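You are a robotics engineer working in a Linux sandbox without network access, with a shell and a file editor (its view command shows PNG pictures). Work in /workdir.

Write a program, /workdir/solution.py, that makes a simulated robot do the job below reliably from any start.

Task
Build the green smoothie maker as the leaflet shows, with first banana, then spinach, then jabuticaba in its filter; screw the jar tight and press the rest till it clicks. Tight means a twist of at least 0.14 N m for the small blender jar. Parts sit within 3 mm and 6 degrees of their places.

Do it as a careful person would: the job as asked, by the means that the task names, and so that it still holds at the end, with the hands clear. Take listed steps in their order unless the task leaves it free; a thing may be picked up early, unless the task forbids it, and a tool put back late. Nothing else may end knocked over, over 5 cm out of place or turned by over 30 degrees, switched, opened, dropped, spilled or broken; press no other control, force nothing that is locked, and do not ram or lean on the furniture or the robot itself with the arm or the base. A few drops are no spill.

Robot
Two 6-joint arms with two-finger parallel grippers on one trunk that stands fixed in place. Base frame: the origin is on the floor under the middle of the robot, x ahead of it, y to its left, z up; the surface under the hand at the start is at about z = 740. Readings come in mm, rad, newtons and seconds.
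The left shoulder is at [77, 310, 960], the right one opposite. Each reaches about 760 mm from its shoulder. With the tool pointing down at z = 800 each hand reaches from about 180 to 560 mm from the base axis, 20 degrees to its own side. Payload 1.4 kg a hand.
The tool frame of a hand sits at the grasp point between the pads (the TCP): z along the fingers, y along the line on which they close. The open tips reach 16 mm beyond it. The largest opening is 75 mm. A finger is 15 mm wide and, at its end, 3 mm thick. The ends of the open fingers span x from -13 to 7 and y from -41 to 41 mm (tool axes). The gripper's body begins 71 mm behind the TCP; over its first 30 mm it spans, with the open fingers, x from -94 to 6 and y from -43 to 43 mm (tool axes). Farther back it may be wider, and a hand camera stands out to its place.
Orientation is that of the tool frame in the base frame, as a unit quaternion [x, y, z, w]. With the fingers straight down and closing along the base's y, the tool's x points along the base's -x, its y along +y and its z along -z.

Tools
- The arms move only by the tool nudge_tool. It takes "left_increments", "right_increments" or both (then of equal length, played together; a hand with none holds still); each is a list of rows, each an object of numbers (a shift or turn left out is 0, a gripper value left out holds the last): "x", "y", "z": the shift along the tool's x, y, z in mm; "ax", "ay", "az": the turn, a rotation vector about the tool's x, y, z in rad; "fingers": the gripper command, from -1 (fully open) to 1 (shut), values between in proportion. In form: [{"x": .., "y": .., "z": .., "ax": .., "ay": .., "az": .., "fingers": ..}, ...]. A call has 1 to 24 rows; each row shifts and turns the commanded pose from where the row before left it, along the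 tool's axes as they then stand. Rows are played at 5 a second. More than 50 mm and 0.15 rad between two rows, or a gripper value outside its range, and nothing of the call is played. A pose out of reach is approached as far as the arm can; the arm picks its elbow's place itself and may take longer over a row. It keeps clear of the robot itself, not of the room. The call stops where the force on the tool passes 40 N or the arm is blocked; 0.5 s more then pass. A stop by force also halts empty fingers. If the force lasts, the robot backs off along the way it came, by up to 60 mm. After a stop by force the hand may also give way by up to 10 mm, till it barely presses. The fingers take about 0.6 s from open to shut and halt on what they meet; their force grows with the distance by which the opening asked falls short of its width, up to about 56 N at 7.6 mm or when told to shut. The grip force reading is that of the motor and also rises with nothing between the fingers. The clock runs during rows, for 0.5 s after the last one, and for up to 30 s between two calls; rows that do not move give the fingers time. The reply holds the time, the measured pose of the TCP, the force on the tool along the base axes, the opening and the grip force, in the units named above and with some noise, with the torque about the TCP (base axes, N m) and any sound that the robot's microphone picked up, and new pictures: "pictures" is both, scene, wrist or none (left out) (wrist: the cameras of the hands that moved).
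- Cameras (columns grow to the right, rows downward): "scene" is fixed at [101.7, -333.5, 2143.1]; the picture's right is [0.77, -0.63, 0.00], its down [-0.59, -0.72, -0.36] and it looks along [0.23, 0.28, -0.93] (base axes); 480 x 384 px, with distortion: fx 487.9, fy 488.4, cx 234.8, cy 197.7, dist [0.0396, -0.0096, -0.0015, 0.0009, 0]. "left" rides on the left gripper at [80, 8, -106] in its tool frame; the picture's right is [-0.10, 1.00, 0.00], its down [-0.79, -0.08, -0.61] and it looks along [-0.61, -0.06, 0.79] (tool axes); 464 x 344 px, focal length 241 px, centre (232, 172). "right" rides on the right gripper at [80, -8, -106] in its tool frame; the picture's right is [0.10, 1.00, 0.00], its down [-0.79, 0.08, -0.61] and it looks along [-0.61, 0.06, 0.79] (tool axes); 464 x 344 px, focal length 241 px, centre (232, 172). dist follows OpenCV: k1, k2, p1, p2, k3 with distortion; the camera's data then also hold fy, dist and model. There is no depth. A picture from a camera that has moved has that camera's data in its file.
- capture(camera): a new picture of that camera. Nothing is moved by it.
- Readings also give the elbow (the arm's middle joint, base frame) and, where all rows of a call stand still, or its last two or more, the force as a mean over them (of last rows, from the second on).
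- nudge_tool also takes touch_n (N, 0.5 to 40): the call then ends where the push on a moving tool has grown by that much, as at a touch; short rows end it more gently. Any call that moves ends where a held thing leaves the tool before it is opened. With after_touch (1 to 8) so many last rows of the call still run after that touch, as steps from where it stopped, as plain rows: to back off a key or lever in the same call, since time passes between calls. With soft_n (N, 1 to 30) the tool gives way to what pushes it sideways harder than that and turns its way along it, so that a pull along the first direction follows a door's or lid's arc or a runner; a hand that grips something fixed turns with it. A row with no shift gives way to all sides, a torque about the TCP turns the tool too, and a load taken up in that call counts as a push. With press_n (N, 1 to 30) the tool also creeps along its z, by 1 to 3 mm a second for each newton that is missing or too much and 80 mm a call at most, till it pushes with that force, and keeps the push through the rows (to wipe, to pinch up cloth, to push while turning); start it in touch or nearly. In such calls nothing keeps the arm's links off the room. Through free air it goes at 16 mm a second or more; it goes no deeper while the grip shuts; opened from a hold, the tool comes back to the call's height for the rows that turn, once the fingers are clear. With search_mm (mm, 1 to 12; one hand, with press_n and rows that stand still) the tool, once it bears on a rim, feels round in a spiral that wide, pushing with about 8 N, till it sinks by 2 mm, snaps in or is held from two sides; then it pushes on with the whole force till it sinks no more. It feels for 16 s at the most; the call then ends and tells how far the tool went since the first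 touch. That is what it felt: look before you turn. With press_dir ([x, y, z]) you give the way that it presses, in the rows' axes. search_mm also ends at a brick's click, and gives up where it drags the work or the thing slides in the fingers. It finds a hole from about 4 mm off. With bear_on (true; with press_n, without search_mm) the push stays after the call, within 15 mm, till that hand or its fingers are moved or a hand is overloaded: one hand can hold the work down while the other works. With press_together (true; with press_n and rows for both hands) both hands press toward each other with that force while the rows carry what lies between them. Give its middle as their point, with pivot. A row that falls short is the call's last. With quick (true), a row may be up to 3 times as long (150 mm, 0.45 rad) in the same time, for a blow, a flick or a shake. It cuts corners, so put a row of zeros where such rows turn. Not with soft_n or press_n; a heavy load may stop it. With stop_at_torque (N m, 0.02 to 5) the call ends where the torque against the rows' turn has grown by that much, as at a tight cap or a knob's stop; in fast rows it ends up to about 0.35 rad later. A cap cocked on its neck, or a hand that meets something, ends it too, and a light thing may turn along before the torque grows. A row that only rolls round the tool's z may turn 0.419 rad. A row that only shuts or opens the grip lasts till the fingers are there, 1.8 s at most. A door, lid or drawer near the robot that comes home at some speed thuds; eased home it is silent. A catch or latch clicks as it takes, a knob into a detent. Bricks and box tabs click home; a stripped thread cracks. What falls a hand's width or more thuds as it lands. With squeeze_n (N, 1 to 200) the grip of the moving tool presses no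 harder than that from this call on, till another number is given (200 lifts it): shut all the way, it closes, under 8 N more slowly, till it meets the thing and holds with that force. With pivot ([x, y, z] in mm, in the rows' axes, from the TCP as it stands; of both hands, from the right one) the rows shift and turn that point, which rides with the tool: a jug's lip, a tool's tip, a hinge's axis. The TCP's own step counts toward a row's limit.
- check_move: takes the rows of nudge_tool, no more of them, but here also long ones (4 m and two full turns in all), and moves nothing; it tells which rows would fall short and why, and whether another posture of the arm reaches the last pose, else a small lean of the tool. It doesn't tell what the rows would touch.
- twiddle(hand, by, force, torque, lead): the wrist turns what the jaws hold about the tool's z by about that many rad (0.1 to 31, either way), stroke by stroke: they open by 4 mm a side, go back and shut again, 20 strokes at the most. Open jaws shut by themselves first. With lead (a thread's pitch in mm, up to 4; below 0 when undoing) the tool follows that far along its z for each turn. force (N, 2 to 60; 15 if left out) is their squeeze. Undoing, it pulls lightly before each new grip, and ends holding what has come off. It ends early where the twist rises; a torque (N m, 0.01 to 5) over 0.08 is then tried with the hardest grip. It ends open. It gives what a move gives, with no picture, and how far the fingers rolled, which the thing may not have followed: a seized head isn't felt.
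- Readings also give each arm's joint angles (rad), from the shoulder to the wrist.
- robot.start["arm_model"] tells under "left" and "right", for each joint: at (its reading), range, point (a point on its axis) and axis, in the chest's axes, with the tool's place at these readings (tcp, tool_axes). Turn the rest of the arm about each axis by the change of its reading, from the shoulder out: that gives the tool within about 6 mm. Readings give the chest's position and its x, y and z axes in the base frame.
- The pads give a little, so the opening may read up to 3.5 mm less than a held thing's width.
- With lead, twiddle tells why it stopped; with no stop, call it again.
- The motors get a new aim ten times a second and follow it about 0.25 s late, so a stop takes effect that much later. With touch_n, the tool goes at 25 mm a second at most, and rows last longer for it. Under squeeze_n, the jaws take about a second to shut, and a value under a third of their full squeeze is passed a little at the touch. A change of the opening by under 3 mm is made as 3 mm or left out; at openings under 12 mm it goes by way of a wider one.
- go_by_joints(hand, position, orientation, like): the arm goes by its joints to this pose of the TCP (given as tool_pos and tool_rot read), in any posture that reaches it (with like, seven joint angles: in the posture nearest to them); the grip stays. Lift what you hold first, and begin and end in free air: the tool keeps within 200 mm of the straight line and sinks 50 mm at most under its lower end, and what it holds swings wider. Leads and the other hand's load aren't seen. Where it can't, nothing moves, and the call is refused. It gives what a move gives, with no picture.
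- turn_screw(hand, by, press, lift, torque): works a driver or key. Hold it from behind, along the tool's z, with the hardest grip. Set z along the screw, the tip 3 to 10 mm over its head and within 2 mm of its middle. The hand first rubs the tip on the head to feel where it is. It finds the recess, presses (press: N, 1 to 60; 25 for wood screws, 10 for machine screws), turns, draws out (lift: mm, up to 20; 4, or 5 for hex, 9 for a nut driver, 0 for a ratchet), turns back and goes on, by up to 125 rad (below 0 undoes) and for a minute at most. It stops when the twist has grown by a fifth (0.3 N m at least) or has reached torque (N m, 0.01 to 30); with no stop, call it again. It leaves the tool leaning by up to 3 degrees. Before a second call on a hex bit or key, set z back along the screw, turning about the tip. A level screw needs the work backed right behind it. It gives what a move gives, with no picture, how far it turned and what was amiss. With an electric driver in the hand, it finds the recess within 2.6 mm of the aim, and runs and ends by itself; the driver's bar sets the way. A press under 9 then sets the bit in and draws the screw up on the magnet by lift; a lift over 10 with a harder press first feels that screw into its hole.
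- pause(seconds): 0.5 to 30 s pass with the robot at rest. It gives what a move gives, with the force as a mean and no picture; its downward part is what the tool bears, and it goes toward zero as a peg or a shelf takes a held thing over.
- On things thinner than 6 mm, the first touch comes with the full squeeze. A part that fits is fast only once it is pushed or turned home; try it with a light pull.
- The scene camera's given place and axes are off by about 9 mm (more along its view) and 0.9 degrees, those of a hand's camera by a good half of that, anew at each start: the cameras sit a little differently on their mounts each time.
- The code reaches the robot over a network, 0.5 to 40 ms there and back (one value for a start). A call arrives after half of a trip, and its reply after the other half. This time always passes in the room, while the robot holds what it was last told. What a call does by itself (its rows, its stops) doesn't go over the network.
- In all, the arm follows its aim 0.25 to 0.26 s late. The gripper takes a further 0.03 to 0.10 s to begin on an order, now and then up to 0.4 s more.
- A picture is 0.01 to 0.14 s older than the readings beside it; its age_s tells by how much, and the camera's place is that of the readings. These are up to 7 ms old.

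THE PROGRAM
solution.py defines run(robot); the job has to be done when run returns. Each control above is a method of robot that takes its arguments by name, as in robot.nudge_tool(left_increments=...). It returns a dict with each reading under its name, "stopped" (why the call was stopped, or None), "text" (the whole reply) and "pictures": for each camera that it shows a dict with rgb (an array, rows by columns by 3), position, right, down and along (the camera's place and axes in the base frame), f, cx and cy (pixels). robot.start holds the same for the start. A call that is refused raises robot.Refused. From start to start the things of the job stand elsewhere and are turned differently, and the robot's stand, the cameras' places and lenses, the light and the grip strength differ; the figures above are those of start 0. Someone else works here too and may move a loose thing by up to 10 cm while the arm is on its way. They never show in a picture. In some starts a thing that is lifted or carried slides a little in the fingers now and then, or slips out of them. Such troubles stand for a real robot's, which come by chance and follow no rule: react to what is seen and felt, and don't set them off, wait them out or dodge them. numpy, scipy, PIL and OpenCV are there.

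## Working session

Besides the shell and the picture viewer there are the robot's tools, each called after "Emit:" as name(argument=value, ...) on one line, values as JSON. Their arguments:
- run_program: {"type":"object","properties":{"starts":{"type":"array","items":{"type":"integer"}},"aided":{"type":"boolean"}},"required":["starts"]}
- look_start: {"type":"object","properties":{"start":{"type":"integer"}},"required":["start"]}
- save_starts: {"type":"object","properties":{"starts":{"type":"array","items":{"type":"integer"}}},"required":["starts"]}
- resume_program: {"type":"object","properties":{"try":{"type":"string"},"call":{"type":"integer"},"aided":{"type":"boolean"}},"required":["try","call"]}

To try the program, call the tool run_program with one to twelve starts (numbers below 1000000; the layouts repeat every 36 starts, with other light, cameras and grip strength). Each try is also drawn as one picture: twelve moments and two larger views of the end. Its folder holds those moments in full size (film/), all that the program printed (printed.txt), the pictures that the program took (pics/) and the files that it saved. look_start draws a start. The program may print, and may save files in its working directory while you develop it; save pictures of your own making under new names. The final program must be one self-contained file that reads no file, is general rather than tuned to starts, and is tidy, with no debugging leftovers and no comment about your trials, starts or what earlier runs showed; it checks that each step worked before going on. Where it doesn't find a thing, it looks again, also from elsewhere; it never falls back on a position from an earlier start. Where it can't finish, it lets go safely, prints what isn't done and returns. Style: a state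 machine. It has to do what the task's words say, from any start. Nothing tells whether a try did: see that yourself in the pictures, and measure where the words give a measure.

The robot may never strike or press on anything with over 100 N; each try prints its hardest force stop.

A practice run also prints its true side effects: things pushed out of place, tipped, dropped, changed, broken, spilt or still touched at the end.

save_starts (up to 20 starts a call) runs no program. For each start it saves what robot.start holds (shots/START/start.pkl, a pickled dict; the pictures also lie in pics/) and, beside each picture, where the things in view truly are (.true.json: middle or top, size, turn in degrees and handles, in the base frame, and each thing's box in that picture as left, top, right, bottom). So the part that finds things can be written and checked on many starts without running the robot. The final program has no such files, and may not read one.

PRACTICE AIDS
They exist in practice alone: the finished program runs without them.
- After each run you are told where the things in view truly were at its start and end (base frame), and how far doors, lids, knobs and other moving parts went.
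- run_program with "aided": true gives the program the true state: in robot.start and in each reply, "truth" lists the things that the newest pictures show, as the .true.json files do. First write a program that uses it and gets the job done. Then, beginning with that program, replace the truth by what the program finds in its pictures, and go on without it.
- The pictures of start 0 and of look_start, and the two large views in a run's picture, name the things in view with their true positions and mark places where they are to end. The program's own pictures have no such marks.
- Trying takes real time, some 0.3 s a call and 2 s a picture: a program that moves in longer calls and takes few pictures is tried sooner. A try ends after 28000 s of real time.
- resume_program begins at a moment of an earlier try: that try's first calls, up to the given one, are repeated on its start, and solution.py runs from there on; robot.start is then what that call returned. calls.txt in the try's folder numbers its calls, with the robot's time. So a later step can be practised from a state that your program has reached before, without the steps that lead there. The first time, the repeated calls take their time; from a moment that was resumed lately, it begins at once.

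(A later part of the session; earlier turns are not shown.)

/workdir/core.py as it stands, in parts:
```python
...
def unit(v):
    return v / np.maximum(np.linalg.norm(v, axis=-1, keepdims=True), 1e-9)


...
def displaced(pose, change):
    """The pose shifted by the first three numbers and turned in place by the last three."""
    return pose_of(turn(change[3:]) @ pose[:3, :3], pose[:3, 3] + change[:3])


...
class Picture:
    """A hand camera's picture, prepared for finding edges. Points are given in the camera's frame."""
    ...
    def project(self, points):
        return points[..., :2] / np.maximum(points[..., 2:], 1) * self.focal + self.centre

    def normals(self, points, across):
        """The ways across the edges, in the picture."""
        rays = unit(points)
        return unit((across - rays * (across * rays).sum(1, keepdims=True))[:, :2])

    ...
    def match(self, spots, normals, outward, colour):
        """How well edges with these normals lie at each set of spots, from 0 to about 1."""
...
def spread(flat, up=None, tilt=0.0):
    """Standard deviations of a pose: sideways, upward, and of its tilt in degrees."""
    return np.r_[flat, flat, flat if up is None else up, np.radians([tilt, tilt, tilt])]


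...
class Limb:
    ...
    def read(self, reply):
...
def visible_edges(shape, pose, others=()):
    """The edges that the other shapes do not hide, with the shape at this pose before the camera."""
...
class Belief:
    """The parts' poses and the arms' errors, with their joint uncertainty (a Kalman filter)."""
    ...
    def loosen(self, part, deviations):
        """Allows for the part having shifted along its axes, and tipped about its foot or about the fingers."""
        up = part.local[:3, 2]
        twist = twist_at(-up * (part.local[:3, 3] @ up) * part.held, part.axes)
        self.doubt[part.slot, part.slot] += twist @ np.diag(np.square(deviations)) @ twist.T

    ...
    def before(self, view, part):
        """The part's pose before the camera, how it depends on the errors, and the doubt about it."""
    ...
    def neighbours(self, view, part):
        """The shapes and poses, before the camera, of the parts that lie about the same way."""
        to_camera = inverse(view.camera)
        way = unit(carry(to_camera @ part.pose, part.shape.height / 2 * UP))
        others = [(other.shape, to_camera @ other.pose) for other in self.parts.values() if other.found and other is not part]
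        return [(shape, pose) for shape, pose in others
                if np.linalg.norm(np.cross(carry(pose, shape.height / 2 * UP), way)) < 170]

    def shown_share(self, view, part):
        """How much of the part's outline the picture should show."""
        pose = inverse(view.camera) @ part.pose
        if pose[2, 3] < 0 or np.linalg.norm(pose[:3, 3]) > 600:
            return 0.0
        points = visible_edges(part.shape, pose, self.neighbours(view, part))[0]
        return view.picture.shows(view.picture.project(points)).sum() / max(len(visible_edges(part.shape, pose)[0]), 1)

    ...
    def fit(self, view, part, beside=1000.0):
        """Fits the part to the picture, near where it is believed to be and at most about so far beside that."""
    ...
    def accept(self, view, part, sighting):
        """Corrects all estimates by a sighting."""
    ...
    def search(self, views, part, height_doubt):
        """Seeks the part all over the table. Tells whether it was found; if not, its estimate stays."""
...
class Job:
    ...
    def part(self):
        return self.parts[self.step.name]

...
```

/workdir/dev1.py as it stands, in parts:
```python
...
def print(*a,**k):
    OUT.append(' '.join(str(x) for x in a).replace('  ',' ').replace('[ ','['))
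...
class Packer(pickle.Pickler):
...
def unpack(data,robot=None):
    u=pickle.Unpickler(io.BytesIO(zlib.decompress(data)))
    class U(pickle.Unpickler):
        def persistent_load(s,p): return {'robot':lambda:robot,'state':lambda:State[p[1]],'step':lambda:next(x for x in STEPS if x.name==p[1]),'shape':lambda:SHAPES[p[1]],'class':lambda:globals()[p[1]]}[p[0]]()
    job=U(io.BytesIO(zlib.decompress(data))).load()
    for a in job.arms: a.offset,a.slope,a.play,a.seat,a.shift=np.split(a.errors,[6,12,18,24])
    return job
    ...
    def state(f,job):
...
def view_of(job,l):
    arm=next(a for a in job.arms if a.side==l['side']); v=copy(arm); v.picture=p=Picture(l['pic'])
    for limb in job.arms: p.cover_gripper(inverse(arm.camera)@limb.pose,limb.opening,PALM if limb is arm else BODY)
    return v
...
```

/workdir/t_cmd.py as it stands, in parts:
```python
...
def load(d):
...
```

View /workdir/v.png

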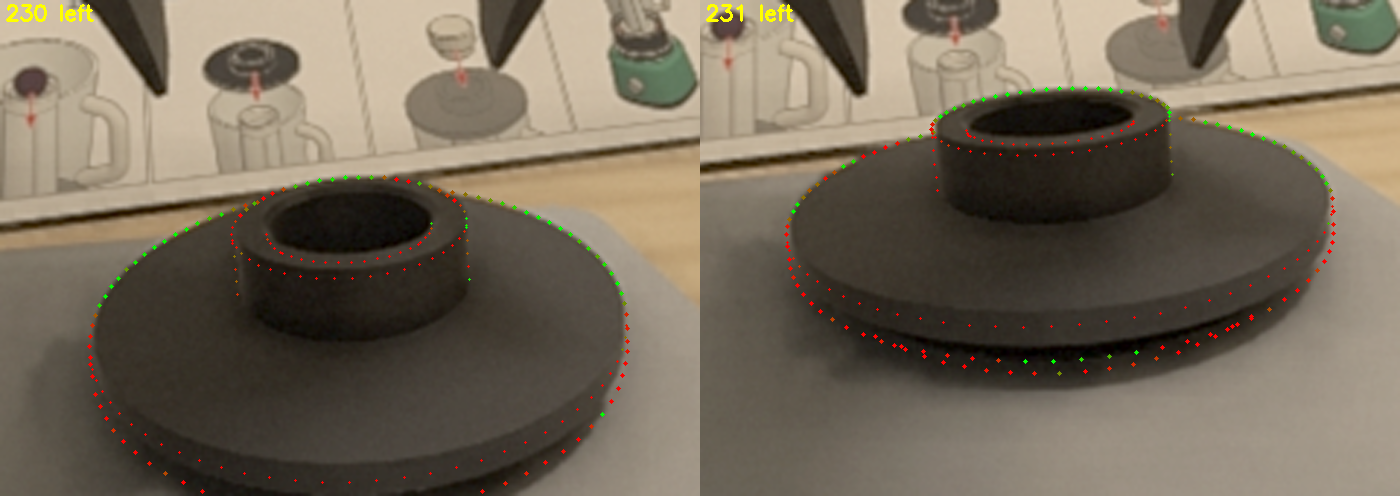

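```bash
cd /workdir && cat > t_fit.py <<'E'
import sys,pickle,glob,cv2,numpy as np
exec(open('core.py').read()+open('dev1.py').read())
import builtins; print=builtins.print
run=glob.glob('runs/%s*'%sys.argv[1])[0]; L=pickle.load(open(run+'/looks.pkl','rb'))
rf=Belief.rough_fit
for i in map(int,sys.argv[2].split(',')):
    l=L[i]; job=unpack(l['job']); v=view_of(job,l); B=job.belief; part=job.parts[sys.argv[3]]; P=v.picture
    for lee in (0,3):
        B.loosen(part,spread(lee,tilt=.3*(lee>0)))
        pose,_,doubt=B.before(v,part); ray=unit(pose[:3,3]); print(i,'lee',lee,'sigma',np.sqrt(np.diag(doubt))[:3],np.degrees(np.sqrt(np.diag(doubt))[3:]),'along ray %.1f'%np.sqrt(ray@doubt[:3,:3]@ray))
        Belief.rough_fit=rf; c0,s0=rf(B,P,part.shape,pose,doubt,B.neighbours(v,part)); s=B.fit(v,part); print('  rough',c0[:3],np.degrees(c0[3:]),'%.3f'%s0,'->',s.change[:3],np.degrees(s.change[3:]),'%.2f'%s.share)
        for d in (-3,3,6,9):
            Belief.rough_fit=lambda *a:(c0+np.r_[d*ray,0,0,0],.5); s=B.fit(v,part)
            pl=displaced(pose,s.change); pts,ac,out=visible_edges(part.shape,pl,B.neighbours(v,part))
            print('   d',d,s.change[:3],np.degrees(s.change[3:]),'%.2f'%s.share,'rough score %.3f'%P.match(P.project(pts)[None],P.normals(pts,ac),out,part.shape.colour)[0],'chi2 %.1f'%(s.change@np.linalg.inv(doubt)@s.change))
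E
python3 t_fit.py 043_start12 229,230,231 lid
```

```text
229 lee 0 sigma [1.  1.4 2. ] [0.6 0.7 0.6] along ray 2.1
  rough [-0.1 -1.  -0.7] [ 0.1 -0.  -0. ] 0.677 -> [ 0.  -0.7 -1.5] [0.4 0.  0.1] 0.64
   d -3 [ 0.  -0.7 -1.5] [0.4 0.  0.1] 0.64 rough score 0.673 chi2 1.2
   d 3 [ 0.  -0.7 -1.5] [0.4 0.  0.1] 0.64 rough score 0.673 chi2 1.2
   d 6 [ 0.  -0.7 -1.5] [0.4 0.  0.1] 0.64 rough score 0.673 chi2 1.2
   d 9 [ 0.  -0.7 -1.5] [0.4 0.  0.1] 0.64 rough score 0.673 chi2 1.2
229 lee 3 sigma [3.1 3.3 3.6] [0.6 0.7 0.6] along ray 3.7
  rough [-0.1 -1.3 -0.6] [ 0. -0. -0.] 0.684 -> [ 0.  -0.7 -1.6] [0.4 0.  0.1] 0.65
   d -3 [ 0.  -0.7 -1.6] [0.4 0.  0.1] 0.65 rough score 0.673 chi2 0.6
   d 3 [ 0.  -0.7 -1.6] [0.4 0.  0.1] 0.65 rough score 0.673 chi2 0.6
   d 6 [ 0.  -0.7 -1.6] [0.4 0.  0.1] 0.65 rough score 0.673 chi2 0.6
   d 9 [ 0.  -0.7 -1.6] [0.4 0.  0.1] 0.65 rough score 0.673 chi2 0.6
230 lee 0 sigma [0.7 1.1 1.3] [0.6 0.7 0.5] along ray 1.2
  rough [-0.1 -0.9 -3.4] [-0.4  0.   0. ] 0.674 -> [-0.2 -0.8 -3.2] [-0.9  0.1 -0.2] 0.33
   d -3 [-0.2 -0.8 -3.7] [-0.9  0.1 -0.2] 0.35 rough score 0.690 chi2 16.1
   d 3 [-0.5 -0.6 -1.6] [ 0.5 -0.   0.1] 0.57 rough score 0.539 chi2 2.4
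   d 6 [-0.5 -0.6 -1.6] [ 0.5 -0.   0.1] 0.58 rough score 0.539 chi2 2.4
   d 9 [-0.5 -0.6 -1.6] [ 0.5 -0.   0.1] 0.57 rough score 0.539 chi2 2.4
230 lee 3 sigma [3.1 3.2 3.3] [0.6 0.7 0.6] along ray 3.2
  rough [-0.1 -1.4 -4.2] [-0.1  0.  -0. ] 0.680 -> [-0.2 -0.8 -3.9] [-0.9  0.  -0.2] 0.36
   d -3 [-0.1 -0.8 -4.9] [-1.2  0.1 -0.3] 0.31 rough score 0.691 chi2 7.1
   d 3 [-0.2 -1.  -2.9] [-1.3  0.1 -0.2] 0.32 rough score 0.693 chi2 5.6
   d 6 [-1.  -3.1 -0. ] [-0.6 -0.1 -1. ] 0.11 rough score 0.609 chi2 4.7
   d 9 [-1.1 -4.8  1.5] [ 0.9 -0.1 -0.1] 0.11 rough score 0.404 chi2 4.3
231 lee 0 sigma [0.7 1.1 1.2] [0.6 0.7 0.5] along ray 1.1
  rough [-1.  -1.3 -3.1] [-0.5  0.   0. ] 0.651 -> [-0.9 -0.9 -2.7] [-0.7  0.  -0. ] 0.31
   d -3 [-0.8 -0.9 -3.9] [-1.2  0.1 -0. ] 0.33 rough score 0.663 chi2 21.5
   d 3 [-1.  -0.9 -1.5] [-0.9  0.   0.1] 0.32 rough score 0.673 chi2 9.1
   d 6 [-1.1 -0.8 -1.3] [-0.4 -0.   0. ] 0.35 rough score 0.611 chi2 4.6
   d 9 [-1.1 -0.5 -1.2] [ 0.5 -0.1  0.1] 0.56 rough score 0.576 chi2 3.8
231 lee 3 sigma [3.1 3.2 3.2] [0.6 0.7 0.6] along ray 3.2
  rough [-1.3 -1.3 -3.4] [-1.5  0.1 -0. ] 0.670 -> [-1.  -0.9 -4.2] [-1.3  0.1  0.1] 0.34
   d -3 [-1.7 -0.6 -6.6] [-1.   0.2  0.7] 0.33 rough score 0.646 chi2 9.4
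   d 3 [-1.1 -1.1 -3. ] [-1.6  0.1  0.1] 0.30 rough score 0.679 chi2 7.7
   d 6 [-1.1 -1.  -1.4] [-1.1  0.1  0.1] 0.31 rough score 0.677 chi2 3.5
   d 9 [-1.2 -1.1 -0.8] [-1.2  0.1  0.1] 0.28 rough score 0.675 chi2 3.9
```

```bash
cd /workdir && cat > t_fit2.py <<'E'
import sys,pickle,glob,cv2,numpy as np,collections,time
exec(open('core.py').read()+open('dev1.py').read())
import builtins; print=builtins.print
rf=Belief.rough_fit; mt=Picture.match; R=collections.defaultdict(list)
for run in sorted(glob.glob('runs/%s*'%sys.argv[1])):
  L=pickle.load(open(run+'/looks.pkl','rb')); log=[l for l in open(run+'/log.txt') if l.startswith(' look')]
  for i,l in enumerate(L):
    if i%2!=int(run[-1])%2: continue
    job=unpack(l['job']); v=view_of(job,l); B=job.belief; P=v.picture
    for n,part in job.parts.items():
        if part.found and re.search(r' -?%s \d'%n[:4],log[i]) and B.shown_share(v,part)>.2:
            Belief.rough_fit=rf; a=B.fit(v,part)
            Belief.rough_fit=lambda *a:(np.zeros(6),.5); b=B.fit(v,part)
            Belief.rough_fit=rf; Picture.match=lambda s,sp,no,out,col: mt(s,sp,no,out&False,col); c=B.fit(v,part); Picture.match=mt
            R[n].append((a.share,b.share,c.share))
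            if max(b.share,c.share)>a.share+.12: print(run[5:],i,job.state.name,n,'%.2f %.2f %.2f'%(a.share,b.share,c.share),np.linalg.norm((a.change-(b if b.share>c.share else c).change)[:3]).round(1))
            s=max((a,b,c),key=lambda s:s.share)
            if s.share>part.least_share: B.accept(v,part,s)
for n,r in R.items():
    r=np.array(r); print(n,len(r),(r.mean(0)*100),'best of a,b %.1f a,c %.1f all %.1f'%(100*r[:,:2].max(1).mean(),100*r[:,::2].max(1).mean(),100*r.max(1).mean()))
E
(python3 t_fit2.py 043_start1[0-2] > o1.txt &  python3 t_fit2.py 043_start1[3-5] > o2.txt; wait); cat o1.txt o2.txt
```

```text
043_start10 140 GRASP filter 0.18 0.46 0.46 2.4
043_start10 162 CARRY filter 0.00 0.24 0.37 8.3
043_start10 164 INSERT filter 0.00 0.28 0.35 6.3
043_start10 166 INSERT filter 0.00 0.41 0.41 0.4
043_start10 168 INSERT filter 0.00 0.33 0.40 6.8
043_start10 170 INSERT filter 0.00 0.13 0.34 6.1
043_start10 180 CARRY filter 0.15 0.19 0.36 10.0
043_start10 182 INSERT filter 0.00 0.14 0.37 9.5
043_start10 184 INSERT filter 0.00 0.11 0.36 7.3
043_start10 186 INSERT filter 0.00 0.23 0.38 2.5
043_start10 188 INSERT filter 0.00 0.12 0.37 8.8
043_start10 200 CARRY filter 0.00 0.20 0.40 5.9
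043_start10 202 INSERT filter 0.00 0.20 0.42 6.6
043_start10 204 INSERT filter 0.00 0.08 0.39 7.5
043_start10 206 INSERT filter 0.00 0.40 0.46 6.1
043_start10 232 CARRY collar 0.00 0.14 0.14 1.7
043_start10 234 CARRY filter 0.00 0.13 0.00 2.0
043_start10 238 INSERT filter 0.00 0.12 0.00 1.2
043_start10 248 REGRIP filter 0.00 0.36 0.36 1.7
043_start10 272 CHECK filter 0.00 0.29 0.29 2.1
043_start10 278 CARRY filter 0.00 0.15 0.00 5.3
043_start10 282 INSERT filter 0.00 0.15 0.15 12.8
043_start10 300 CHECK filter 0.00 0.25 0.26 2.3
043_start10 302 TAMP filter 0.00 0.25 0.26 2.0
043_start11 159 INSERT filter 0.00 0.38 0.38 2.3
043_start11 161 INSERT filter 0.00 0.41 0.41 3.7
043_start11 167 INSERT filter 0.00 0.43 0.43 1.1
043_start11 179 CARRY filter 0.00 0.45 0.46 5.0
043_start11 181 INSERT filter 0.00 0.40 0.41 3.2
043_start11 183 INSERT filter 0.00 0.40 0.41 0.9
043_start11 193 CARRY filter 0.00 0.39 0.41 6.2
043_start11 195 INSERT filter 0.00 0.39 0.43 1.4
043_start11 197 INSERT filter 0.00 0.34 0.47 2.9
043_start11 199 INSERT filter 0.00 0.23 0.40 4.4
043_start11 209 CARRY filter 0.00 0.41 0.44 3.6
043_start11 211 INSERT filter 0.00 0.20 0.42 3.6
043_start11 213 INSERT filter 0.00 0.21 0.47 3.9
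043_start11 215 INSERT filter 0.00 0.17 0.47 3.4
043_start11 217 INSERT filter 0.00 0.21 0.42 3.6
043_start11 227 CARRY filter 0.17 0.44 0.44 2.0
043_start11 231 INSERT filter 0.19 0.40 0.41 2.2
043_start12 22 CARRY clutch 0.35 0.71 0.73 7.7
043_start12 144 GRASP filter 0.26 0.53 0.53 4.5
043_start12 150 INSERT filter 0.00 0.36 0.36 1.3
043_start12 154 INSERT filter 0.00 0.40 0.40 1.5
043_start12 156 INSERT filter 0.00 0.41 0.41 1.5
043_start12 168 CARRY filter 0.00 0.37 0.38 4.2
043_start12 170 INSERT filter 0.00 0.34 0.35 3.2
043_start12 172 INSERT filter 0.00 0.35 0.37 4.0
043_start12 174 INSERT filter 0.00 0.32 0.34 2.6
043_start12 176 INSERT filter 0.00 0.24 0.29 3.2
043_start12 178 INSERT filter 0.00 0.36 0.38 2.7
043_start12 188 CARRY filter 0.00 0.38 0.39 4.7
043_start12 190 INSERT filter 0.00 0.32 0.34 3.5
043_start12 192 INSERT filter 0.00 0.30 0.32 3.2
043_start12 202 CARRY filter 0.00 0.15 0.36 5.2
043_start12 204 INSERT filter 0.00 0.15 0.33 5.5
043_start12 206 INSERT filter 0.00 0.14 0.34 7.2
043_start12 208 CHECK filter 0.00 0.12 0.00 1.1
043_start12 210 CHECK filter 0.00 0.13 0.00 0.3
043_start12 220 CARRY filter 0.00 0.12 0.43 7.0
043_start12 222 CARRY filter 0.00 0.07 0.40 7.4
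043_start12 224 INSERT filter 0.00 0.23 0.37 2.8
043_start12 226 INSERT filter 0.00 0.19 0.35 4.2
043_start12 230 GRASP lid 0.33 0.58 0.58 1.6
043_start12 236 GRASP lid 0.35 0.59 0.58 2.3
043_start12 240 GRASP lid 0.36 0.58 0.58 1.7
043_start12 246 GRASP lid 0.33 0.56 0.56 1.6
043_start12 250 CARRY filter 0.00 0.37 0.37 1.4
043_start12 252 INSERT filter 0.00 0.34 0.35 1.9
043_start12 254 INSERT filter 0.00 0.38 0.38 12.0
043_start12 256 INSERT filter 0.00 0.35 0.36 2.9
043_start12 258 CHECK filter 0.00 0.31 0.31 1.7
043_start12 276 CHECK cap 0.00 0.42 0.42 4.6
base 221 [63.8 63.1 63.8] best of a,b 63.9 a,c 63.8 all 63.9
lid 85 [74.9 75.7 76. ] best of a,b 76.1 a,c 76.1 all 76.1
gasket 30 [66.9 65.4 66.7] best of a,b 67.0 a,c 66.9 all 67.0
clutch 23 [61.4 63.4 63. ] best of a,b 63.5 a,c 63.0 all 63.6
pad 27 [67.1 67.  67. ] best of a,b 67.4 a,c 67.2 all 67.5
collar 184 [65.7 65.9 66. ] best of a,b 66.0 a,c 66.0 all 66.0
impeller 24 [53.4 53.  53.4] best of a,b 53.4 a,c 53.4 all 53.4
jar 147 [33.4 31.4 31.9] best of a,b 34.0 a,c 33.8 all 34.2
cap 20 [48.1 50.3 49.6] best of a,b 50.4 a,c 50.4 all 50.5
filter 118 [15.  30.7 34.2] best of a,b 31.2 a,c 34.3 all 35.8
banana 21 [67.2 68.1 66.2] best of a,b 68.2 a,c 67.3 all 68.2
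spinach 21 [70.  70.1 70.1] best of a,b 70.1 a,c 70.1 all 70.2
jabuticaba 26 [55.2 52.8 54.8] best of a,b 55.4 a,c 55.2 all 55.4
043_start13 143 INSERT filter 0.00 0.41 0.41 1.5
043_start13 155 CARRY jar 0.27 0.42 0.42 2.1
043_start13 155 CARRY filter 0.00 0.37 0.39 3.4
043_start13 157 INSERT filter 0.00 0.51 0.51 5.9
043_start13 159 INSERT filter 0.00 0.40 0.41 1.9
043_start13 161 INSERT filter 0.00 0.35 0.37 2.5
043_start13 163 INSERT filter 0.00 0.39 0.39 1.3
043_start13 173 CARRY filter 0.00 0.19 0.37 7.1
043_start13 175 INSERT filter 0.00 0.22 0.37 5.5
043_start13 177 INSERT filter 0.00 0.32 0.36 1.4
043_start13 179 INSERT filter 0.00 0.16 0.37 1.3
043_start13 181 INSERT filter 0.00 0.16 0.37 0.4
043_start13 183 INSERT filter 0.00 0.39 0.39 1.6
043_start13 193 CARRY filter 0.00 0.38 0.39 7.9
043_start13 195 INSERT filter 0.00 0.19 0.39 2.4
043_start13 197 INSERT filter 0.00 0.39 0.40 1.4
043_start13 199 INSERT filter 0.00 0.35 0.38 1.1
043_start13 213 INSERT filter 0.17 0.43 0.43 1.7
043_start14 76 INSERT impeller 0.49 0.65 0.49 4.1
043_start14 146 GRASP filter 0.19 0.14 0.49 14.5
043_start14 154 INSERT filter 0.00 0.38 0.38 1.7
043_start14 156 INSERT filter 0.00 0.38 0.38 0.7
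043_start14 160 INSERT filter 0.00 0.38 0.38 0.2
043_start14 162 INSERT filter 0.00 0.44 0.44 0.5
043_start14 174 CARRY filter 0.00 0.14 0.48 5.7
043_start14 176 INSERT filter 0.00 0.30 0.47 1.2
043_start14 178 INSERT filter 0.00 0.29 0.46 0.9
043_start14 180 INSERT filter 0.00 0.30 0.29 2.3
043_start14 190 CARRY filter 0.00 0.48 0.48 4.2
043_start14 192 INSERT filter 0.00 0.36 0.36 0.8
043_start14 194 INSERT filter 0.00 0.38 0.38 0.7
043_start14 196 INSERT filter 0.00 0.38 0.36 0.9
043_start14 206 CARRY filter 0.00 0.48 0.49 6.0
043_start14 208 INSERT filter 0.00 0.37 0.37 3.6
043_start14 210 INSERT filter 0.00 0.38 0.38 3.1
043_start14 212 INSERT filter 0.00 0.36 0.36 2.1
043_start14 214 INSERT filter 0.00 0.37 0.37 1.8
043_start14 216 INSERT filter 0.00 0.34 0.35 2.0
043_start14 230 CARRY filter 0.00 0.44 0.44 13.2
043_start14 232 INSERT filter 0.00 0.45 0.45 12.7
043_start14 234 INSERT filter 0.00 0.42 0.42 2.1
043_start14 236 INSERT filter 0.00 0.40 0.40 11.7
043_start14 238 INSERT filter 0.00 0.40 0.40 2.3
043_start14 240 CHECK filter 0.00 0.39 0.39 2.2
043_start14 254 CARRY filter 0.00 0.39 0.39 1.0
043_start14 256 INSERT filter 0.00 0.37 0.37 0.7
043_start14 258 INSERT filter 0.00 0.38 0.38 1.0
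043_start14 260 INSERT filter 0.00 0.40 0.40 0.8
043_start15 139 CARRY filter 0.00 0.33 0.33 2.8
043_start15 157 CARRY filter 0.00 0.41 0.41 3.8
043_start15 159 INSERT filter 0.00 0.40 0.40 1.1
043_start15 161 INSERT filter 0.00 0.40 0.40 1.5
043_start15 163 INSERT filter 0.00 0.40 0.41 2.7
043_start15 165 INSERT filter 0.00 0.36 0.37 3.0
043_start15 175 CARRY filter 0.00 0.47 0.47 3.5
043_start15 177 INSERT filter 0.00 0.41 0.41 2.4
043_start15 179 INSERT filter 0.00 0.37 0.39 3.3
043_start15 181 INSERT filter 0.00 0.37 0.39 0.8
043_start15 191 CARRY filter 0.10 0.14 0.47 4.9
043_start15 193 INSERT filter 0.00 0.32 0.38 0.7
043_start15 195 INSERT filter 0.00 0.30 0.35 3.8
043_start15 197 INSERT filter 0.00 0.39 0.41 0.4
043_start15 199 INSERT filter 0.00 0.32 0.37 0.9
043_start15 201 INSERT filter 0.00 0.22 0.35 1.4
043_start15 213 INSERT filter 0.00 0.12 0.13 1.0
043_start15 215 INSERT filter 0.00 0.12 0.15 2.1
043_start15 227 CARRY filter 0.00 0.22 0.22 1.6
043_start15 229 INSERT filter 0.00 0.22 0.22 1.6
043_start15 231 INSERT filter 0.00 0.23 0.23 2.2
043_start15 233 INSERT filter 0.00 0.22 0.22 1.7
043_start15 235 INSERT filter 0.00 0.19 0.19 2.1
043_start15 237 CHECK filter 0.00 0.21 0.21 2.1
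base 200 [62.9 61.7 62.5] best of a,b 62.9 a,c 62.9 all 62.9
pad 31 [69.3 69.  68.4] best of a,b 69.4 a,c 69.3 all 69.4
gasket 27 [63.2 60.3 63.2] best of a,b 63.2 a,c 63.2 all 63.2
collar 160 [67.2 67.2 67.2] best of a,b 67.3 a,c 67.2 all 67.3
lid 55 [73.4 73.4 73.4] best of a,b 73.5 a,c 73.4 all 73.5
clutch 21 [57.6 57.6 57.6] best of a,b 57.9 a,c 57.7 all 57.9
impeller 24 [53.9 53.7 53.9] best of a,b 55.0 a,c 53.9 all 55.0
jar 123 [34.5 33.1 34.1] best of a,b 35.0 a,c 35.2 all 35.4
filter 104 [14.6 36.5 39.6] best of a,b 36.9 a,c 39.6 all 39.6
cap 31 [52.3 52.2 52. ] best of a,b 52.5 a,c 52.4 all 52.5
banana 20 [64.6 63.3 64.1] best of a,b 64.6 a,c 64.7 all 64.7
spinach 20 [66.5 66.4 66.5] best of a,b 66.6 a,c 66.5 all 66.6
jabuticaba 22 [63.4 63.4 63.4] best of a,b 63.5 a,c 63.4 all 63.5
```

```bash
cd /workdir && cat t_coll.py | head -30; awk '/^== INSERT lid/{c++} c>=1' runs/043_start10/log.txt | grep -v "^ look\| lid est\|settle" | cut -c1-150 | head -50; python3 t_coll.py 043_start10 | cut -c1-900; grep -h "heard" runs/04[0-3]*/log.txt | sed 's/.*heard/heard/' | cut -c1-40| sort | uniq -c
```

```text
import sys,pickle,glob
for run in sorted(glob.glob('runs/%s*'%sys.argv[1])):
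    M=pickle.load(open(run+'/marks.pkl','rb')); s=run[-7:]; last=None
    for (n,name),m in M.items():
        T=m['truth']
        if 'collar' in T and 'base' in T:
            v=(T['clutch']['foot_top_z'][0]-832,T['collar']['foot_top_z'][0]-832)
            if v!=last and v[0]>-5: s+=' | %s#%d %s'%(name,n,v)
            last=v
    print(s)
== INSERT lid #719 t1159 try0
  #752 t1210 l f [-2.3 1.3 -0.1] w 46.2 gf 53.3 | heard: snap, pop
  #753 t1213 l f [-3.6 1.5 -0.8] w 46.2 gf 53.2 | stopped in row 10 (left hand): the arm was blocked; the commanded pose is now the measured one
insert: the left arm fell short: stopped in row 10 (left hand): the arm was blocked; the commanded pose is now the measured one
== RECOVER lid #753 t1213 try1
== CARRY lid #755 t1218 try1
== INSERT lid #760 t1224 try1
insert: the left arm cannot reach [559. -10. 1053.]
== RECOVER lid #763 t1228 try2
== CARRY lid #765 t1234 try2
== INSERT lid #770 t1238 try2
== RELEASE lid #785 t1265 try2
== CHECK lid #788 t1270 try2
== TAMP lid #790 t1270 try2
== CHECK lid #814 t1317 try2
check: the lid has not clicked
== REGRIP lid #816 t1317 try3
  #826 t1331 l {'squeeze_n': 50} f [-2.8 1.1 -0.2] w 46.4 gf 52.4 | 
== CARRY lid #827 t1335 try3
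== INSERT lid #832 t1340 try3
== RELEASE lid #868 t1402 try3
== CHECK lid #871 t1407 try3
== TAMP lid #873 t1407 try3
== CHECK lid #896 t1452 try3
check: the lid has not clicked
== TAMP lid #898 t1452 try4
  #908 t1471 l f [-1.9 1.3 -1.4] w 66.3 gf 0.0 | stopped in row 10 (left hand): the arm was blocked (hand on something outside); the commanded pose is
tamp: the left arm fell short: stopped in row 10 (left hand): the arm was blocked (hand on something outside); the commanded pose is now the measured 
== RECOVER lid #908 t1471 try5
== CHECK lid #911 t1474 try5
check: the lid has not clicked
== REGRIP lid #913 t1474 try6
  #929 t1498 l {'squeeze_n': 50} f [0. -0.1 -0.7] w 46.2 gf 53.0 | 
== CARRY lid #930 t1502 try6
== INSERT lid #935 t1507 try6
insert: the left arm cannot reach [559. -10. 1052.]
== RECOVER lid #948 t1532 try7
== CARRY lid #950 t1537 try7
== INSERT lid #955 t1542 try7
== RELEASE lid #979 t1583 try7
== CHECK lid #982 t1588 try7
== TAMP lid #984 t1588 try7
  #995 t1609 l f [-2.4 1.7 -0.6] w 66.1 gf 0.0 | stopped in row 12 (left hand): the arm was blocked (hand on something outside); the commanded pose is
tamp: the left arm fell short: stopped in row 12 (left hand): the arm was blocked (hand on something outside); the commanded pose is now the measured 
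== RECOVER lid #995 t1609 try8
== CHECK lid #998 t1612 try8
== TAMP lid #1000 t1612 try8
  #1011 t1634 l f [-2.7 2.4 -0.9] w 66.1 gf 0.0 | stopped in row 11 (left hand): the arm was blocked (hand on something outside); the commanded pose i
tamp: the left arm fell short: stopped in row 11 (left hand): the arm was blocked (hand on something outside); the commanded pose is now the measured 
== GIVE_UP lid #1011 t1634 try9
start10 | INSERT clutch#55 (13.0, -84.0) | RELEASE clutch#67 (0.0, -84.0) | CARRY collar#131 (0.0, -54.0) | INSERT collar#138 (0.0, 19.0) | RELEASE collar#159 (0.0, 7.0) | CHECK collar#162 (0.0, 8.0) | CHECK collar#178 (0.0, 6.0) | INSERT lid#760 (0.0, 14.0) | RECOVER lid#763 (0.0, 15.0) | CARRY lid#765 (0.0, 23.0) | INSERT lid#770 (0.0, 26.0) | RELEASE lid#785 (0.0, 6.0) | CARRY lid#827 (0.0, 12.0) | INSERT lid#832 (0.0, 17.0) | RELEASE lid#868 (0.0, 7.0) | CHECK lid#871 (0.0, 8.0) | CHECK lid#896 (0.0, 6.0) | CARRY lid#930 (0.0, 10.0) | INSERT lid#935 (0.0, 17.0) | RECOVER lid#948 (0.0, 16.0) | CARRY lid#950 (0.0, 24.0) | INSERT lid#955 (0.0, 27.0) | RELEASE lid#979 (0.0, 7.0) | CHECK lid#982 (0.0, 8.0) | RECOVER lid#995 (0.0, 6.0)
     10 heard: pop
      2 heard: pop tw0.03
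      1 heard: pop tw0.39
     45 heard: snap
      1 heard: snap, pop
     10 heard: thud
```

```bash
cd /workdir && cat > t_seq.py <<'E'
import sys,pickle,glob
for pat in sys.argv[1:]:
 for run in sorted(glob.glob('runs/%s*'%pat)):
    try: L=pickle.load(open(run+'/looks.pkl','rb')); C=pickle.load(open(run+'/calls.pkl','rb')); M=pickle.load(open(run+'/marks.pkl','rb'))
    except Exception: continue
    ev=[(c[0],'%s'%c[3]['heard'].upper()) for c in C if c[3].get('heard') and c[3]['heard']!='thud']; last=None
    if not any('POP' in e[1] for e in ev): continue
    for l in L:
        T=l['truth']
        if 'collar' in T and T['collar']['call']==l['call']:
            v=T['collar']['foot_top_z'][0]-832
            if v!=last and 0<v<12: ev.append((l['call'],'z%d/%d°t%d'%(v,T['collar']['yaw']-T['base']['yaw'],T['collar']['tilt'])))
            last=v
    ms=sorted(M); st=lambda n:next((b for a,b in ms[::-1] if a<n),'')
    print(run[5:],' '.join('%s'%e[1]+('(%s#%d)'%(st(e[0]),e[0]) if e[1][0]!='z' else '#%d'%e[0]) for e in sorted(ev))[:1100])
E
python3 t_seq.py 040 041 042 043
```

```text
040_start1 SNAP(INSERT clutch#69) POP(RELEASE pad#107) z7/-45°t1#142 z8/-45°t0#149 SNAP(TAMP collar#155) z6/-44°t0#159 POP(SCREW jar#343) z8/-50°t0#378 z7/-51°t0#402 z6/255°t0#455 z8/197°t0#471 z7/-86°t0#653 z8/-86°t0#656 z7/-86°t0#662 z8/-85°t0#665 z7/-86°t0#671 z8/-86°t0#674 z7/-86°t0#683 z8/-86°t0#686 z7/-86°t0#692 z8/-86°t0#695 z7/-86°t0#733 z8/-86°t0#737 z7/-86°t0#743 z8/-86°t0#746 z7/-87°t0#759 z8/-87°t0#762 z7/-86°t0#768 z8/-86°t0#771 z7/-86°t0#777 z8/-87°t0#780 z7/-87°t0#793 z8/-88°t0#798 z7/-87°t0#957 SNAP(INSERT lid#959) z6/-87°t0#964 SNAP(INSERT cap#1007)
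040_start2 SNAP(INSERT clutch#63) z7/-40°t1#143 z8/-40°t0#151 SNAP(TAMP collar#157) z6/-40°t0#161 POP(SCREW jar#293) z8/-45°t0#340 z4/190°t5#400 z6/190°t1#404 z8/133°t0#439 z7/254°t0#774 z8/254°t0#778 z7/254°t0#785 SNAP(INSERT lid#787) z6/254°t0#792 SNAP(INSERT cap#836)
040_start3 SNAP(INSERT clutch#71) POP(RELEASE pad#108) z11/-43°t1#138 z7/-43°t1#149 z8/-43°t0#156 SNAP(TAMP collar#162) z6/-43°t0#166 POP(FACE jar#441)
040_start5 SNAP(INSERT clutch#79) z7/2°t1#169 z8/2°t0#176 SNAP(TAMP collar#182) z6/2°t0#186 POP(SCREW jar#330) z8/-1°t0#351 z6/-11°t1#399 z7/-26°t1#425 z6/-30°t0#443 z8/302°t0#460 z7/259°t0#588 z8/259°t0#590 z7/259°t0#688 z8/259°t0#693 z7/259°t0#769 SNAP(INSERT lid#771) z6/259°t0#776 SNAP(INSERT cap#841)
040_start7 SNAP(INSERT clutch#104) POP(RELEASE pad#143) z8/-26°t3#188 z5/-26°t4#196 z8/-24°t0#207 SNAP(TAMP collar#215) z6/-24°t0#219
043_start10 SNAP(INSERT clutch#67) z7/-2°t1#158 z8/-2°t0#163 SNAP(TAMP collar#175) z6/-2°t0#179 POP(INSERT jar#312) SNAP(RELEASE jabuticaba#691) SNAP, POP(INSERT lid#752) z7/-7°t0#782 z6/-7°t0#789 z7/-8°t0#865 z8/-8°t0#872 z6/-8°t0#897 z10/-8°t0#931 z7/-8°t0#976 z8/-8°t0#983 z6/-8°t0#998
043_start11 SNAP(INSERT clutch#69) z7/-12°t1#156 z8/-12°t0#162 SNAP(TAMP collar#173) z6/-12°t0#177 POP(INSERT jar#351) SNAP(INSERT lid#750) SNAP(INSERT cap#794)
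043_start12 SNAP(INSERT clutch#80) z7/-50°t1#187 z8/-50°t0#193 SNAP(TAMP collar#206) z6/-50°t0#210 POP(INSERT jar#352) SNAP(INSERT lid#836) SNAP(INSERT cap#880)
043_start13 SNAP(INSERT clutch#69) z7/-45°t1#161 z8/-45°t0#167 SNAP(TAMP collar#180) z6/-46°t0#184 POP(INSERT jar#290) z7/-47°t1#292 z8/-46°t0#298 z7/-53°t0#384 z6/-53°t0#413 SNAP(INSERT lid#665) SNAP(INSERT cap#718)
043_start14 SNAP(INSERT clutch#69) z7/-45°t1#170 z8/-45°t0#176 SNAP(TAMP collar#187) z6/-42°t0#191 POP(INSERT jar#354) z8/-42°t0#379 z7/-50°t0#497 z8/240°t0#556 z7/240°t0#838 SNAP(INSERT lid#840) z6/240°t0#845 SNAP(INSERT cap#895)
043_start15 SNAP(INSERT clutch#75) z7/-51°t1#158 z8/-51°t0#164 SNAP(TAMP collar#174) z6/-50°t0#178 POP(INSERT jar#323) z8/-55°t0#409 z7/-64°t0#449 z8/-76°t0#469 z7/-77°t0#719 SNAP(INSERT lid#721) z6/-77°t0#726 SNAP(INSERT cap#779)
```

```bash
cd /workdir && cat > t_at.py <<'E'
import sys,pickle,glob,numpy as np
run=glob.glob('runs/%s*'%sys.argv[1])[0]; a,b=int(sys.argv[2]),int(sys.argv[3]); names=sys.argv[4].split(',')
L=pickle.load(open(run+'/looks.pkl','rb')); C=pickle.load(open(run+'/calls.pkl','rb')); LL={l['call']:l for l in L}
for c in C:
    if a<=c[0]<=b:
        o=c[3]
        if c[1]=='capture':
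            T=LL[c[0]]['truth']; B=np.array(T['base']['centre'])
            print(c[0],'look',' '.join('%s %s z%s t%d y%d'%(n[:4],(np.array(T[n]['centre'])-B)[:2].astype(int),(np.array(T[n]['foot_top_z'])-832).astype(int),T[n]['tilt'],T[n]['yaw']) for n in names if T[n]['call']==c[0]))
        else:
            s='left' if 'left_increments' in c[2] else 'right'
            print(c[0],s[0],len(c[2][s+'_increments']),o['t'],o[s+'_tool_pos'],'f',o[s+'_ft_force'],'w',o[s+'_grip_width'],o[s+'_gripper_force'],o.get('heard',''))
E
python3 t_at.py 043_start10 687 696 collar,jar,filter,jabuticaba,impeller; python3 t_at.py 043_start10 309 320 collar,jar,gasket,impeller,pad,clutch; python3 - <<'E'
import pickle
L=pickle.load(open('/workdir/runs/043_start10/looks.pkl','rb')); print(L[200]['truth']['collar'])
E
grep -n -i "snap\|pop\|click\|moving\|went" runs/043_start10/printed.txt | head; ls runs/043_start10
```

```text
687 look coll [ 3 -1] z[ 6 48] t0 y-124 jar [ -6 -18] z[ 30 180] t0 y-115 filt [ 4 -1] z[ 26 165] t0 y-49 jabu [1 0] z[166 205] t26 y-45 impe [ 4 -1] z[22 44] t0 y-123
688 r 13 1117.4 [564.5, -16.9, 994.5] f [-7.9, -4.4, -2.8] w 25.5 5.9 
689 look coll [ 3 -1] z[ 6 48] t0 y-124 jar [ -6 -18] z[ 30 180] t0 y-115 filt [ 4 -1] z[ 26 165] t0 y-49 jabu [ 1 -2] z[151 190] t24 y-45 impe [ 4 -1] z[22 44] t0 y-123
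690 look coll [ 3 -1] z[ 6 48] t0 y-124 jar [ -6 -18] z[ 30 180] t0 y-115 filt [ 4 -1] z[ 26 165] t0 y-49 jabu [ 1 -2] z[151 190] t24 y-45 impe [ 4 -1] z[22 44] t0 y-123
691 r 3 1119.3 [564.7, -16.0, 996.9] f [-1.6, -1.6, 0.7] w 40.5 0.0 snap
692 r 11 1122.1 [563.8, -16.6, 1034.7] f [-5.5, -2.4, -3.6] w 40.5 0.0 
693 r 1 1122.9 [563.6, -16.3, 1035.1] f [-0.6, 0.3, 0.3] w 40.5 0.2 
694 look coll [ 3 -1] z[ 6 48] t0 y-124 jar [ -5 -19] z[ 31 181] t0 y-115 filt [ 4 -1] z[ 26 165] t0 y-49 jabu [ 7 -1] z[111 142] t8 y-46 impe [ 4 -2] z[22 44] t0 y-123
695 r 12 1126.1 [443.0, -127.2, 1050.8] f [1.0, 0.3, 1.0] w 74.5 0.0 
696 r 1 1126.8 [442.9, -127.0, 1050.8] f [0.4, 0.1, 0.2] w 74.5 0.1 
309 look coll [ 3 -1] z[ 6 48] t0 y-119 jar [ -2 -20] z[ 55 207] t1 y-110 gask [ 3 -2] z[26 30] t0 y-103 impe [ 4 -2] z[22 44] t0 y-118 pad [ 3 -1] z[0 6] t0 y-123 clut [ 3 -1] z[ 0 17] t0 y-95
310 look coll [ 3 -1] z[ 6 48] t0 y-119 jar [ -2 -20] z[ 55 207] t1 y-110 gask [ 3 -2] z[26 30] t0 y-103 impe [ 4 -2] z[22 44] t0 y-118 pad [ 3 -1] z[0 6] t0 y-123 clut [ 3 -1] z[ 0 17] t0 y-95
311 r 17 466.7 [558.1, 28.0, 1006.2] f [0.2, 1.5, 0.4] w 5.4 52.9 
312 r 9 469.0 [555.0, 27.7, 994.9] f [0.5, 0.5, 2.3] w 5.4 52.4 pop
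313 look coll [ 2 -2] z[ 6 49] t0 y-119 jar [ -5 -20] z[ 35 186] t0 y-110 gask [ 2 -3] z[26 31] t0 y-103 impe [ 3 -3] z[22 45] t0 y-118 pad [ 3 -1] z[0 6] t0 y-123 clut [ 3 -2] z[ 0 17] t0 y-95
314 look coll [ 2 -2] z[ 6 49] t0 y-119 jar [ -5 -20] z[ 35 186] t0 y-110 gask [ 2 -3] z[26 31] t0 y-103 impe [ 3 -3] z[22 45] t0 y-118 pad [ 3 -1] z[0 6] t0 y-123 clut [ 3 -2] z[ 0 17] t0 y-95
315 r 5 471.1 [554.9, 28.1, 994.9] f [0.2, 0.7, 2.1] w 5.4 53.2 
316 r 3 472.4 [553.7, 26.2, 991.1] f [0.2, 0.9, 0.4] w 20.4 0.1 
317 r 9 474.8 [554.8, 23.3, 1021.2] f [-1.4, -0.4, -0.8] w 20.4 0.0 
318 r 1 475.5 [554.8, 23.3, 1021.2] f [-1.7, -0.9, -0.8] w 20.4 0.1 
319 look coll [ 2 -2] z[ 6 48] t0 y-119 jar [ -5 -20] z[ 35 185] t0 y-110 gask [ 2 -3] z[26 30] t0 y-103 impe [ 3 -3] z[22 44] t0 y-118 pad [ 3 -1] z[0 6] t0 y-123 clut [ 3 -2] z[ 0 17] t0 y-95
320 look coll [ 2 -2] z[ 6 48] t0 y-119 jar [ -5 -20] z[ 35 185] t0 y-110 gask [ 2 -3] z[26 30] t0 y-103 impe [ 3 -3] z[22 44] t0 y-118 pad [ 3 -1] z[0 6] t0 y-123 clut [ 3 -2] z[ 0 17] t0 y-95
{'name': 'jar collar', 'centre': [563.0, -3.0, 859.0], 'size': [100.0, 100.0, 42.0], 'yaw': -124.0, 'tilt': 0, 'foot_top_z': [838.0, 880.0], 'call': 677}
calls.pkl
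calls.txt
film
film.png
goes.pkl
log.txt
looks.pkl
marks.pkl
pics
printed.txt
solution.py
```

```bash
cd /workdir && cat mk.py build.sh; grep "^==" runs/043_start11/log.txt | tail -8; tail -16 runs/043_start11/log.txt; cat x_cap.py | head -30
```

```text
# mk.py RUNGLOB CALL [exp.py...] : build solution.py that resumes from the (last) mark at that call
import sys,pickle,glob,base64,subprocess
run=glob.glob('runs/%s*'%sys.argv[1])[0]; M=pickle.load(open(run+'/marks.pkl','rb')); k=[k for k in M if k[0]==int(sys.argv[2])][-1]
open('saved.py','w').write('SAVED=%r\n'%base64.b64encode(pickle.dumps(M[k])))
subprocess.run(['./build.sh','dev1.py','saved.py']+sys.argv[3:]); print(run,k)
#!/bin/bash
# build.sh [extra files...] -> solution.py (dev build when extras are given)
cd /workdir; cat src/[a-z]_*.py "$@" > solution.py; cat src/[a-z]_*.py > core.py; python3 -m py_compile solution.py
== LOCATE cap #756 t1182 try0
== GRASP cap #762 t1191 try0
== CARRY cap #773 t1206 try0
== INSERT cap #780 t1219 try0
== RELEASE cap #794 t1241 try0
== CHECK cap #798 t1247 try0
== ADVANCE cap #800 t1247 try0
== FINISH #800 t1247 try0
== FINISH #800 t1247 try0
The smoothie maker is built.
END t1259 calls 804 looks 253 real 2319 cpu 153
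 final base [537.7 -22.6 832. ] tilt 0 yaw -113.0 @ 804
 final pad [1.3 0.6 0. ] tilt 0 yaw -130.0 @ 804
 final impeller [1.3 -0.4 22. ] tilt 0 yaw -129.0 @ 804
 final gasket [-0.7 0.6 26. ] tilt 0 yaw -111.0 @ 804
 final filter [-0.7 0.6 25.5] tilt 0 yaw -56.0 @ 804
 final banana [0.3 1.6 44. ] tilt 0 yaw -88.0 @ 804
 final spinach [-1.7 1.6 83.5] tilt 12 yaw -72.0 @ 804
 final jabuticaba [1.3 -1.4 112.6] tilt 27 yaw -56.0 @ 804
 final clutch [0.3 -0.4 0.5] tilt 0 yaw -99.0 @ 804
 final collar [0.3 0.6 6. ] tilt 0 yaw -130.0 @ 804
 final jar [0.3 0.8 30. ] tilt 0 yaw -115.0 @ 804
 final lid [0.3  0.6 172.5] tilt 0 yaw -112.0 @ 804
 final cap [0.3  0.6 188. ] tilt 0 yaw -58.0 @ 804
def experiment(B,L,R,P):
    base=P['base']; jar=P['jar']; q=P['cap']; refs=('base','collar')
    def ft(n):
        R.robot.capture(camera='right'); R.robot.capture(camera='left'); t=TRUTH[n]; return '%s off %s z %s tilt %d jar %s'%(n,np.array(t['centre'][:2])-TRUTH['lid']['centre'][:2],np.array(t['foot_top_z'])-832,t['tilt'],(TRUTH['jar']['tilt'],TRUTH['jar']['foot_top_z'],TRUTH['jar']['yaw']))
    L.travel(watch(L,base.foot+UP*160,view=66,dist=350,yaw=-.8),opening=75); look(L,*refs,'lid',least=.3)
    low=17; pitch=pitch_for(R,base,(186,206),low=low,lo=30); yaw=R.toward(q.foot); g=lambda: grasp_on(q.foot,yaw,pitch,0,low); yb=R.toward(base.foot)
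    R.travel(grasp_on(q.foot,yaw,20,0,low+110),opening=60); look(R)
    R.go(shifted(g(),UP*35),pace=20); look(R,'cap'); R.settle(g(),pace=6); look(R,'cap'); tell(B,'cap')
    R.set_fingers(0,squeeze_n=50); attach(R,q); R.go(shifted(R.pose,UP*40),pace=10); look(R,'cap'); tell(B,'cap'); print('in hand',q.local[:3,3])
    at=lambda h: reachable(R,tool_for(R,q,base.foot+UP*h,yb),base.foot+UP*h)
    R.travel(at(230)); look(L,*refs,'lid','cap',least=.3); look(R,'lid','cap',least=.3); R.settle(at(206),pace=6); look(L,*refs,'lid','cap',least=.3); look(R,'lid','cap',least=.3); R.go(at(205),pace=3); print(ft('cap')); tell(B,'cap'); mark(B,'cap over')
    R.go(at(187),pace=2); R.push(-UP*3); print(ft('cap')); tell(B,'cap'); look(L,*refs,'lid','cap',least=.3); tell(B,'cap'); mark(B,'cap on')
    for n in (8,12,16,20,24):
        p=R.pose; h=R.press(n); print(n,h,ft('cap'),change_between(p,R.pose)[:3])
        if h: break
    R.push(0*UP); R.set_fingers(60); seat(B,q,186); R.go(shifted(R.pose,UP*30),pace=10); look(L,*refs,'lid','cap',least=.3); tell(B,'cap'); print(ft('cap')); mark(B,'cap in')
    R.travel(watch(R,base.foot+UP*110,view=62,dist=350,yaw=.8),opening=75); look(R); look(L)
```

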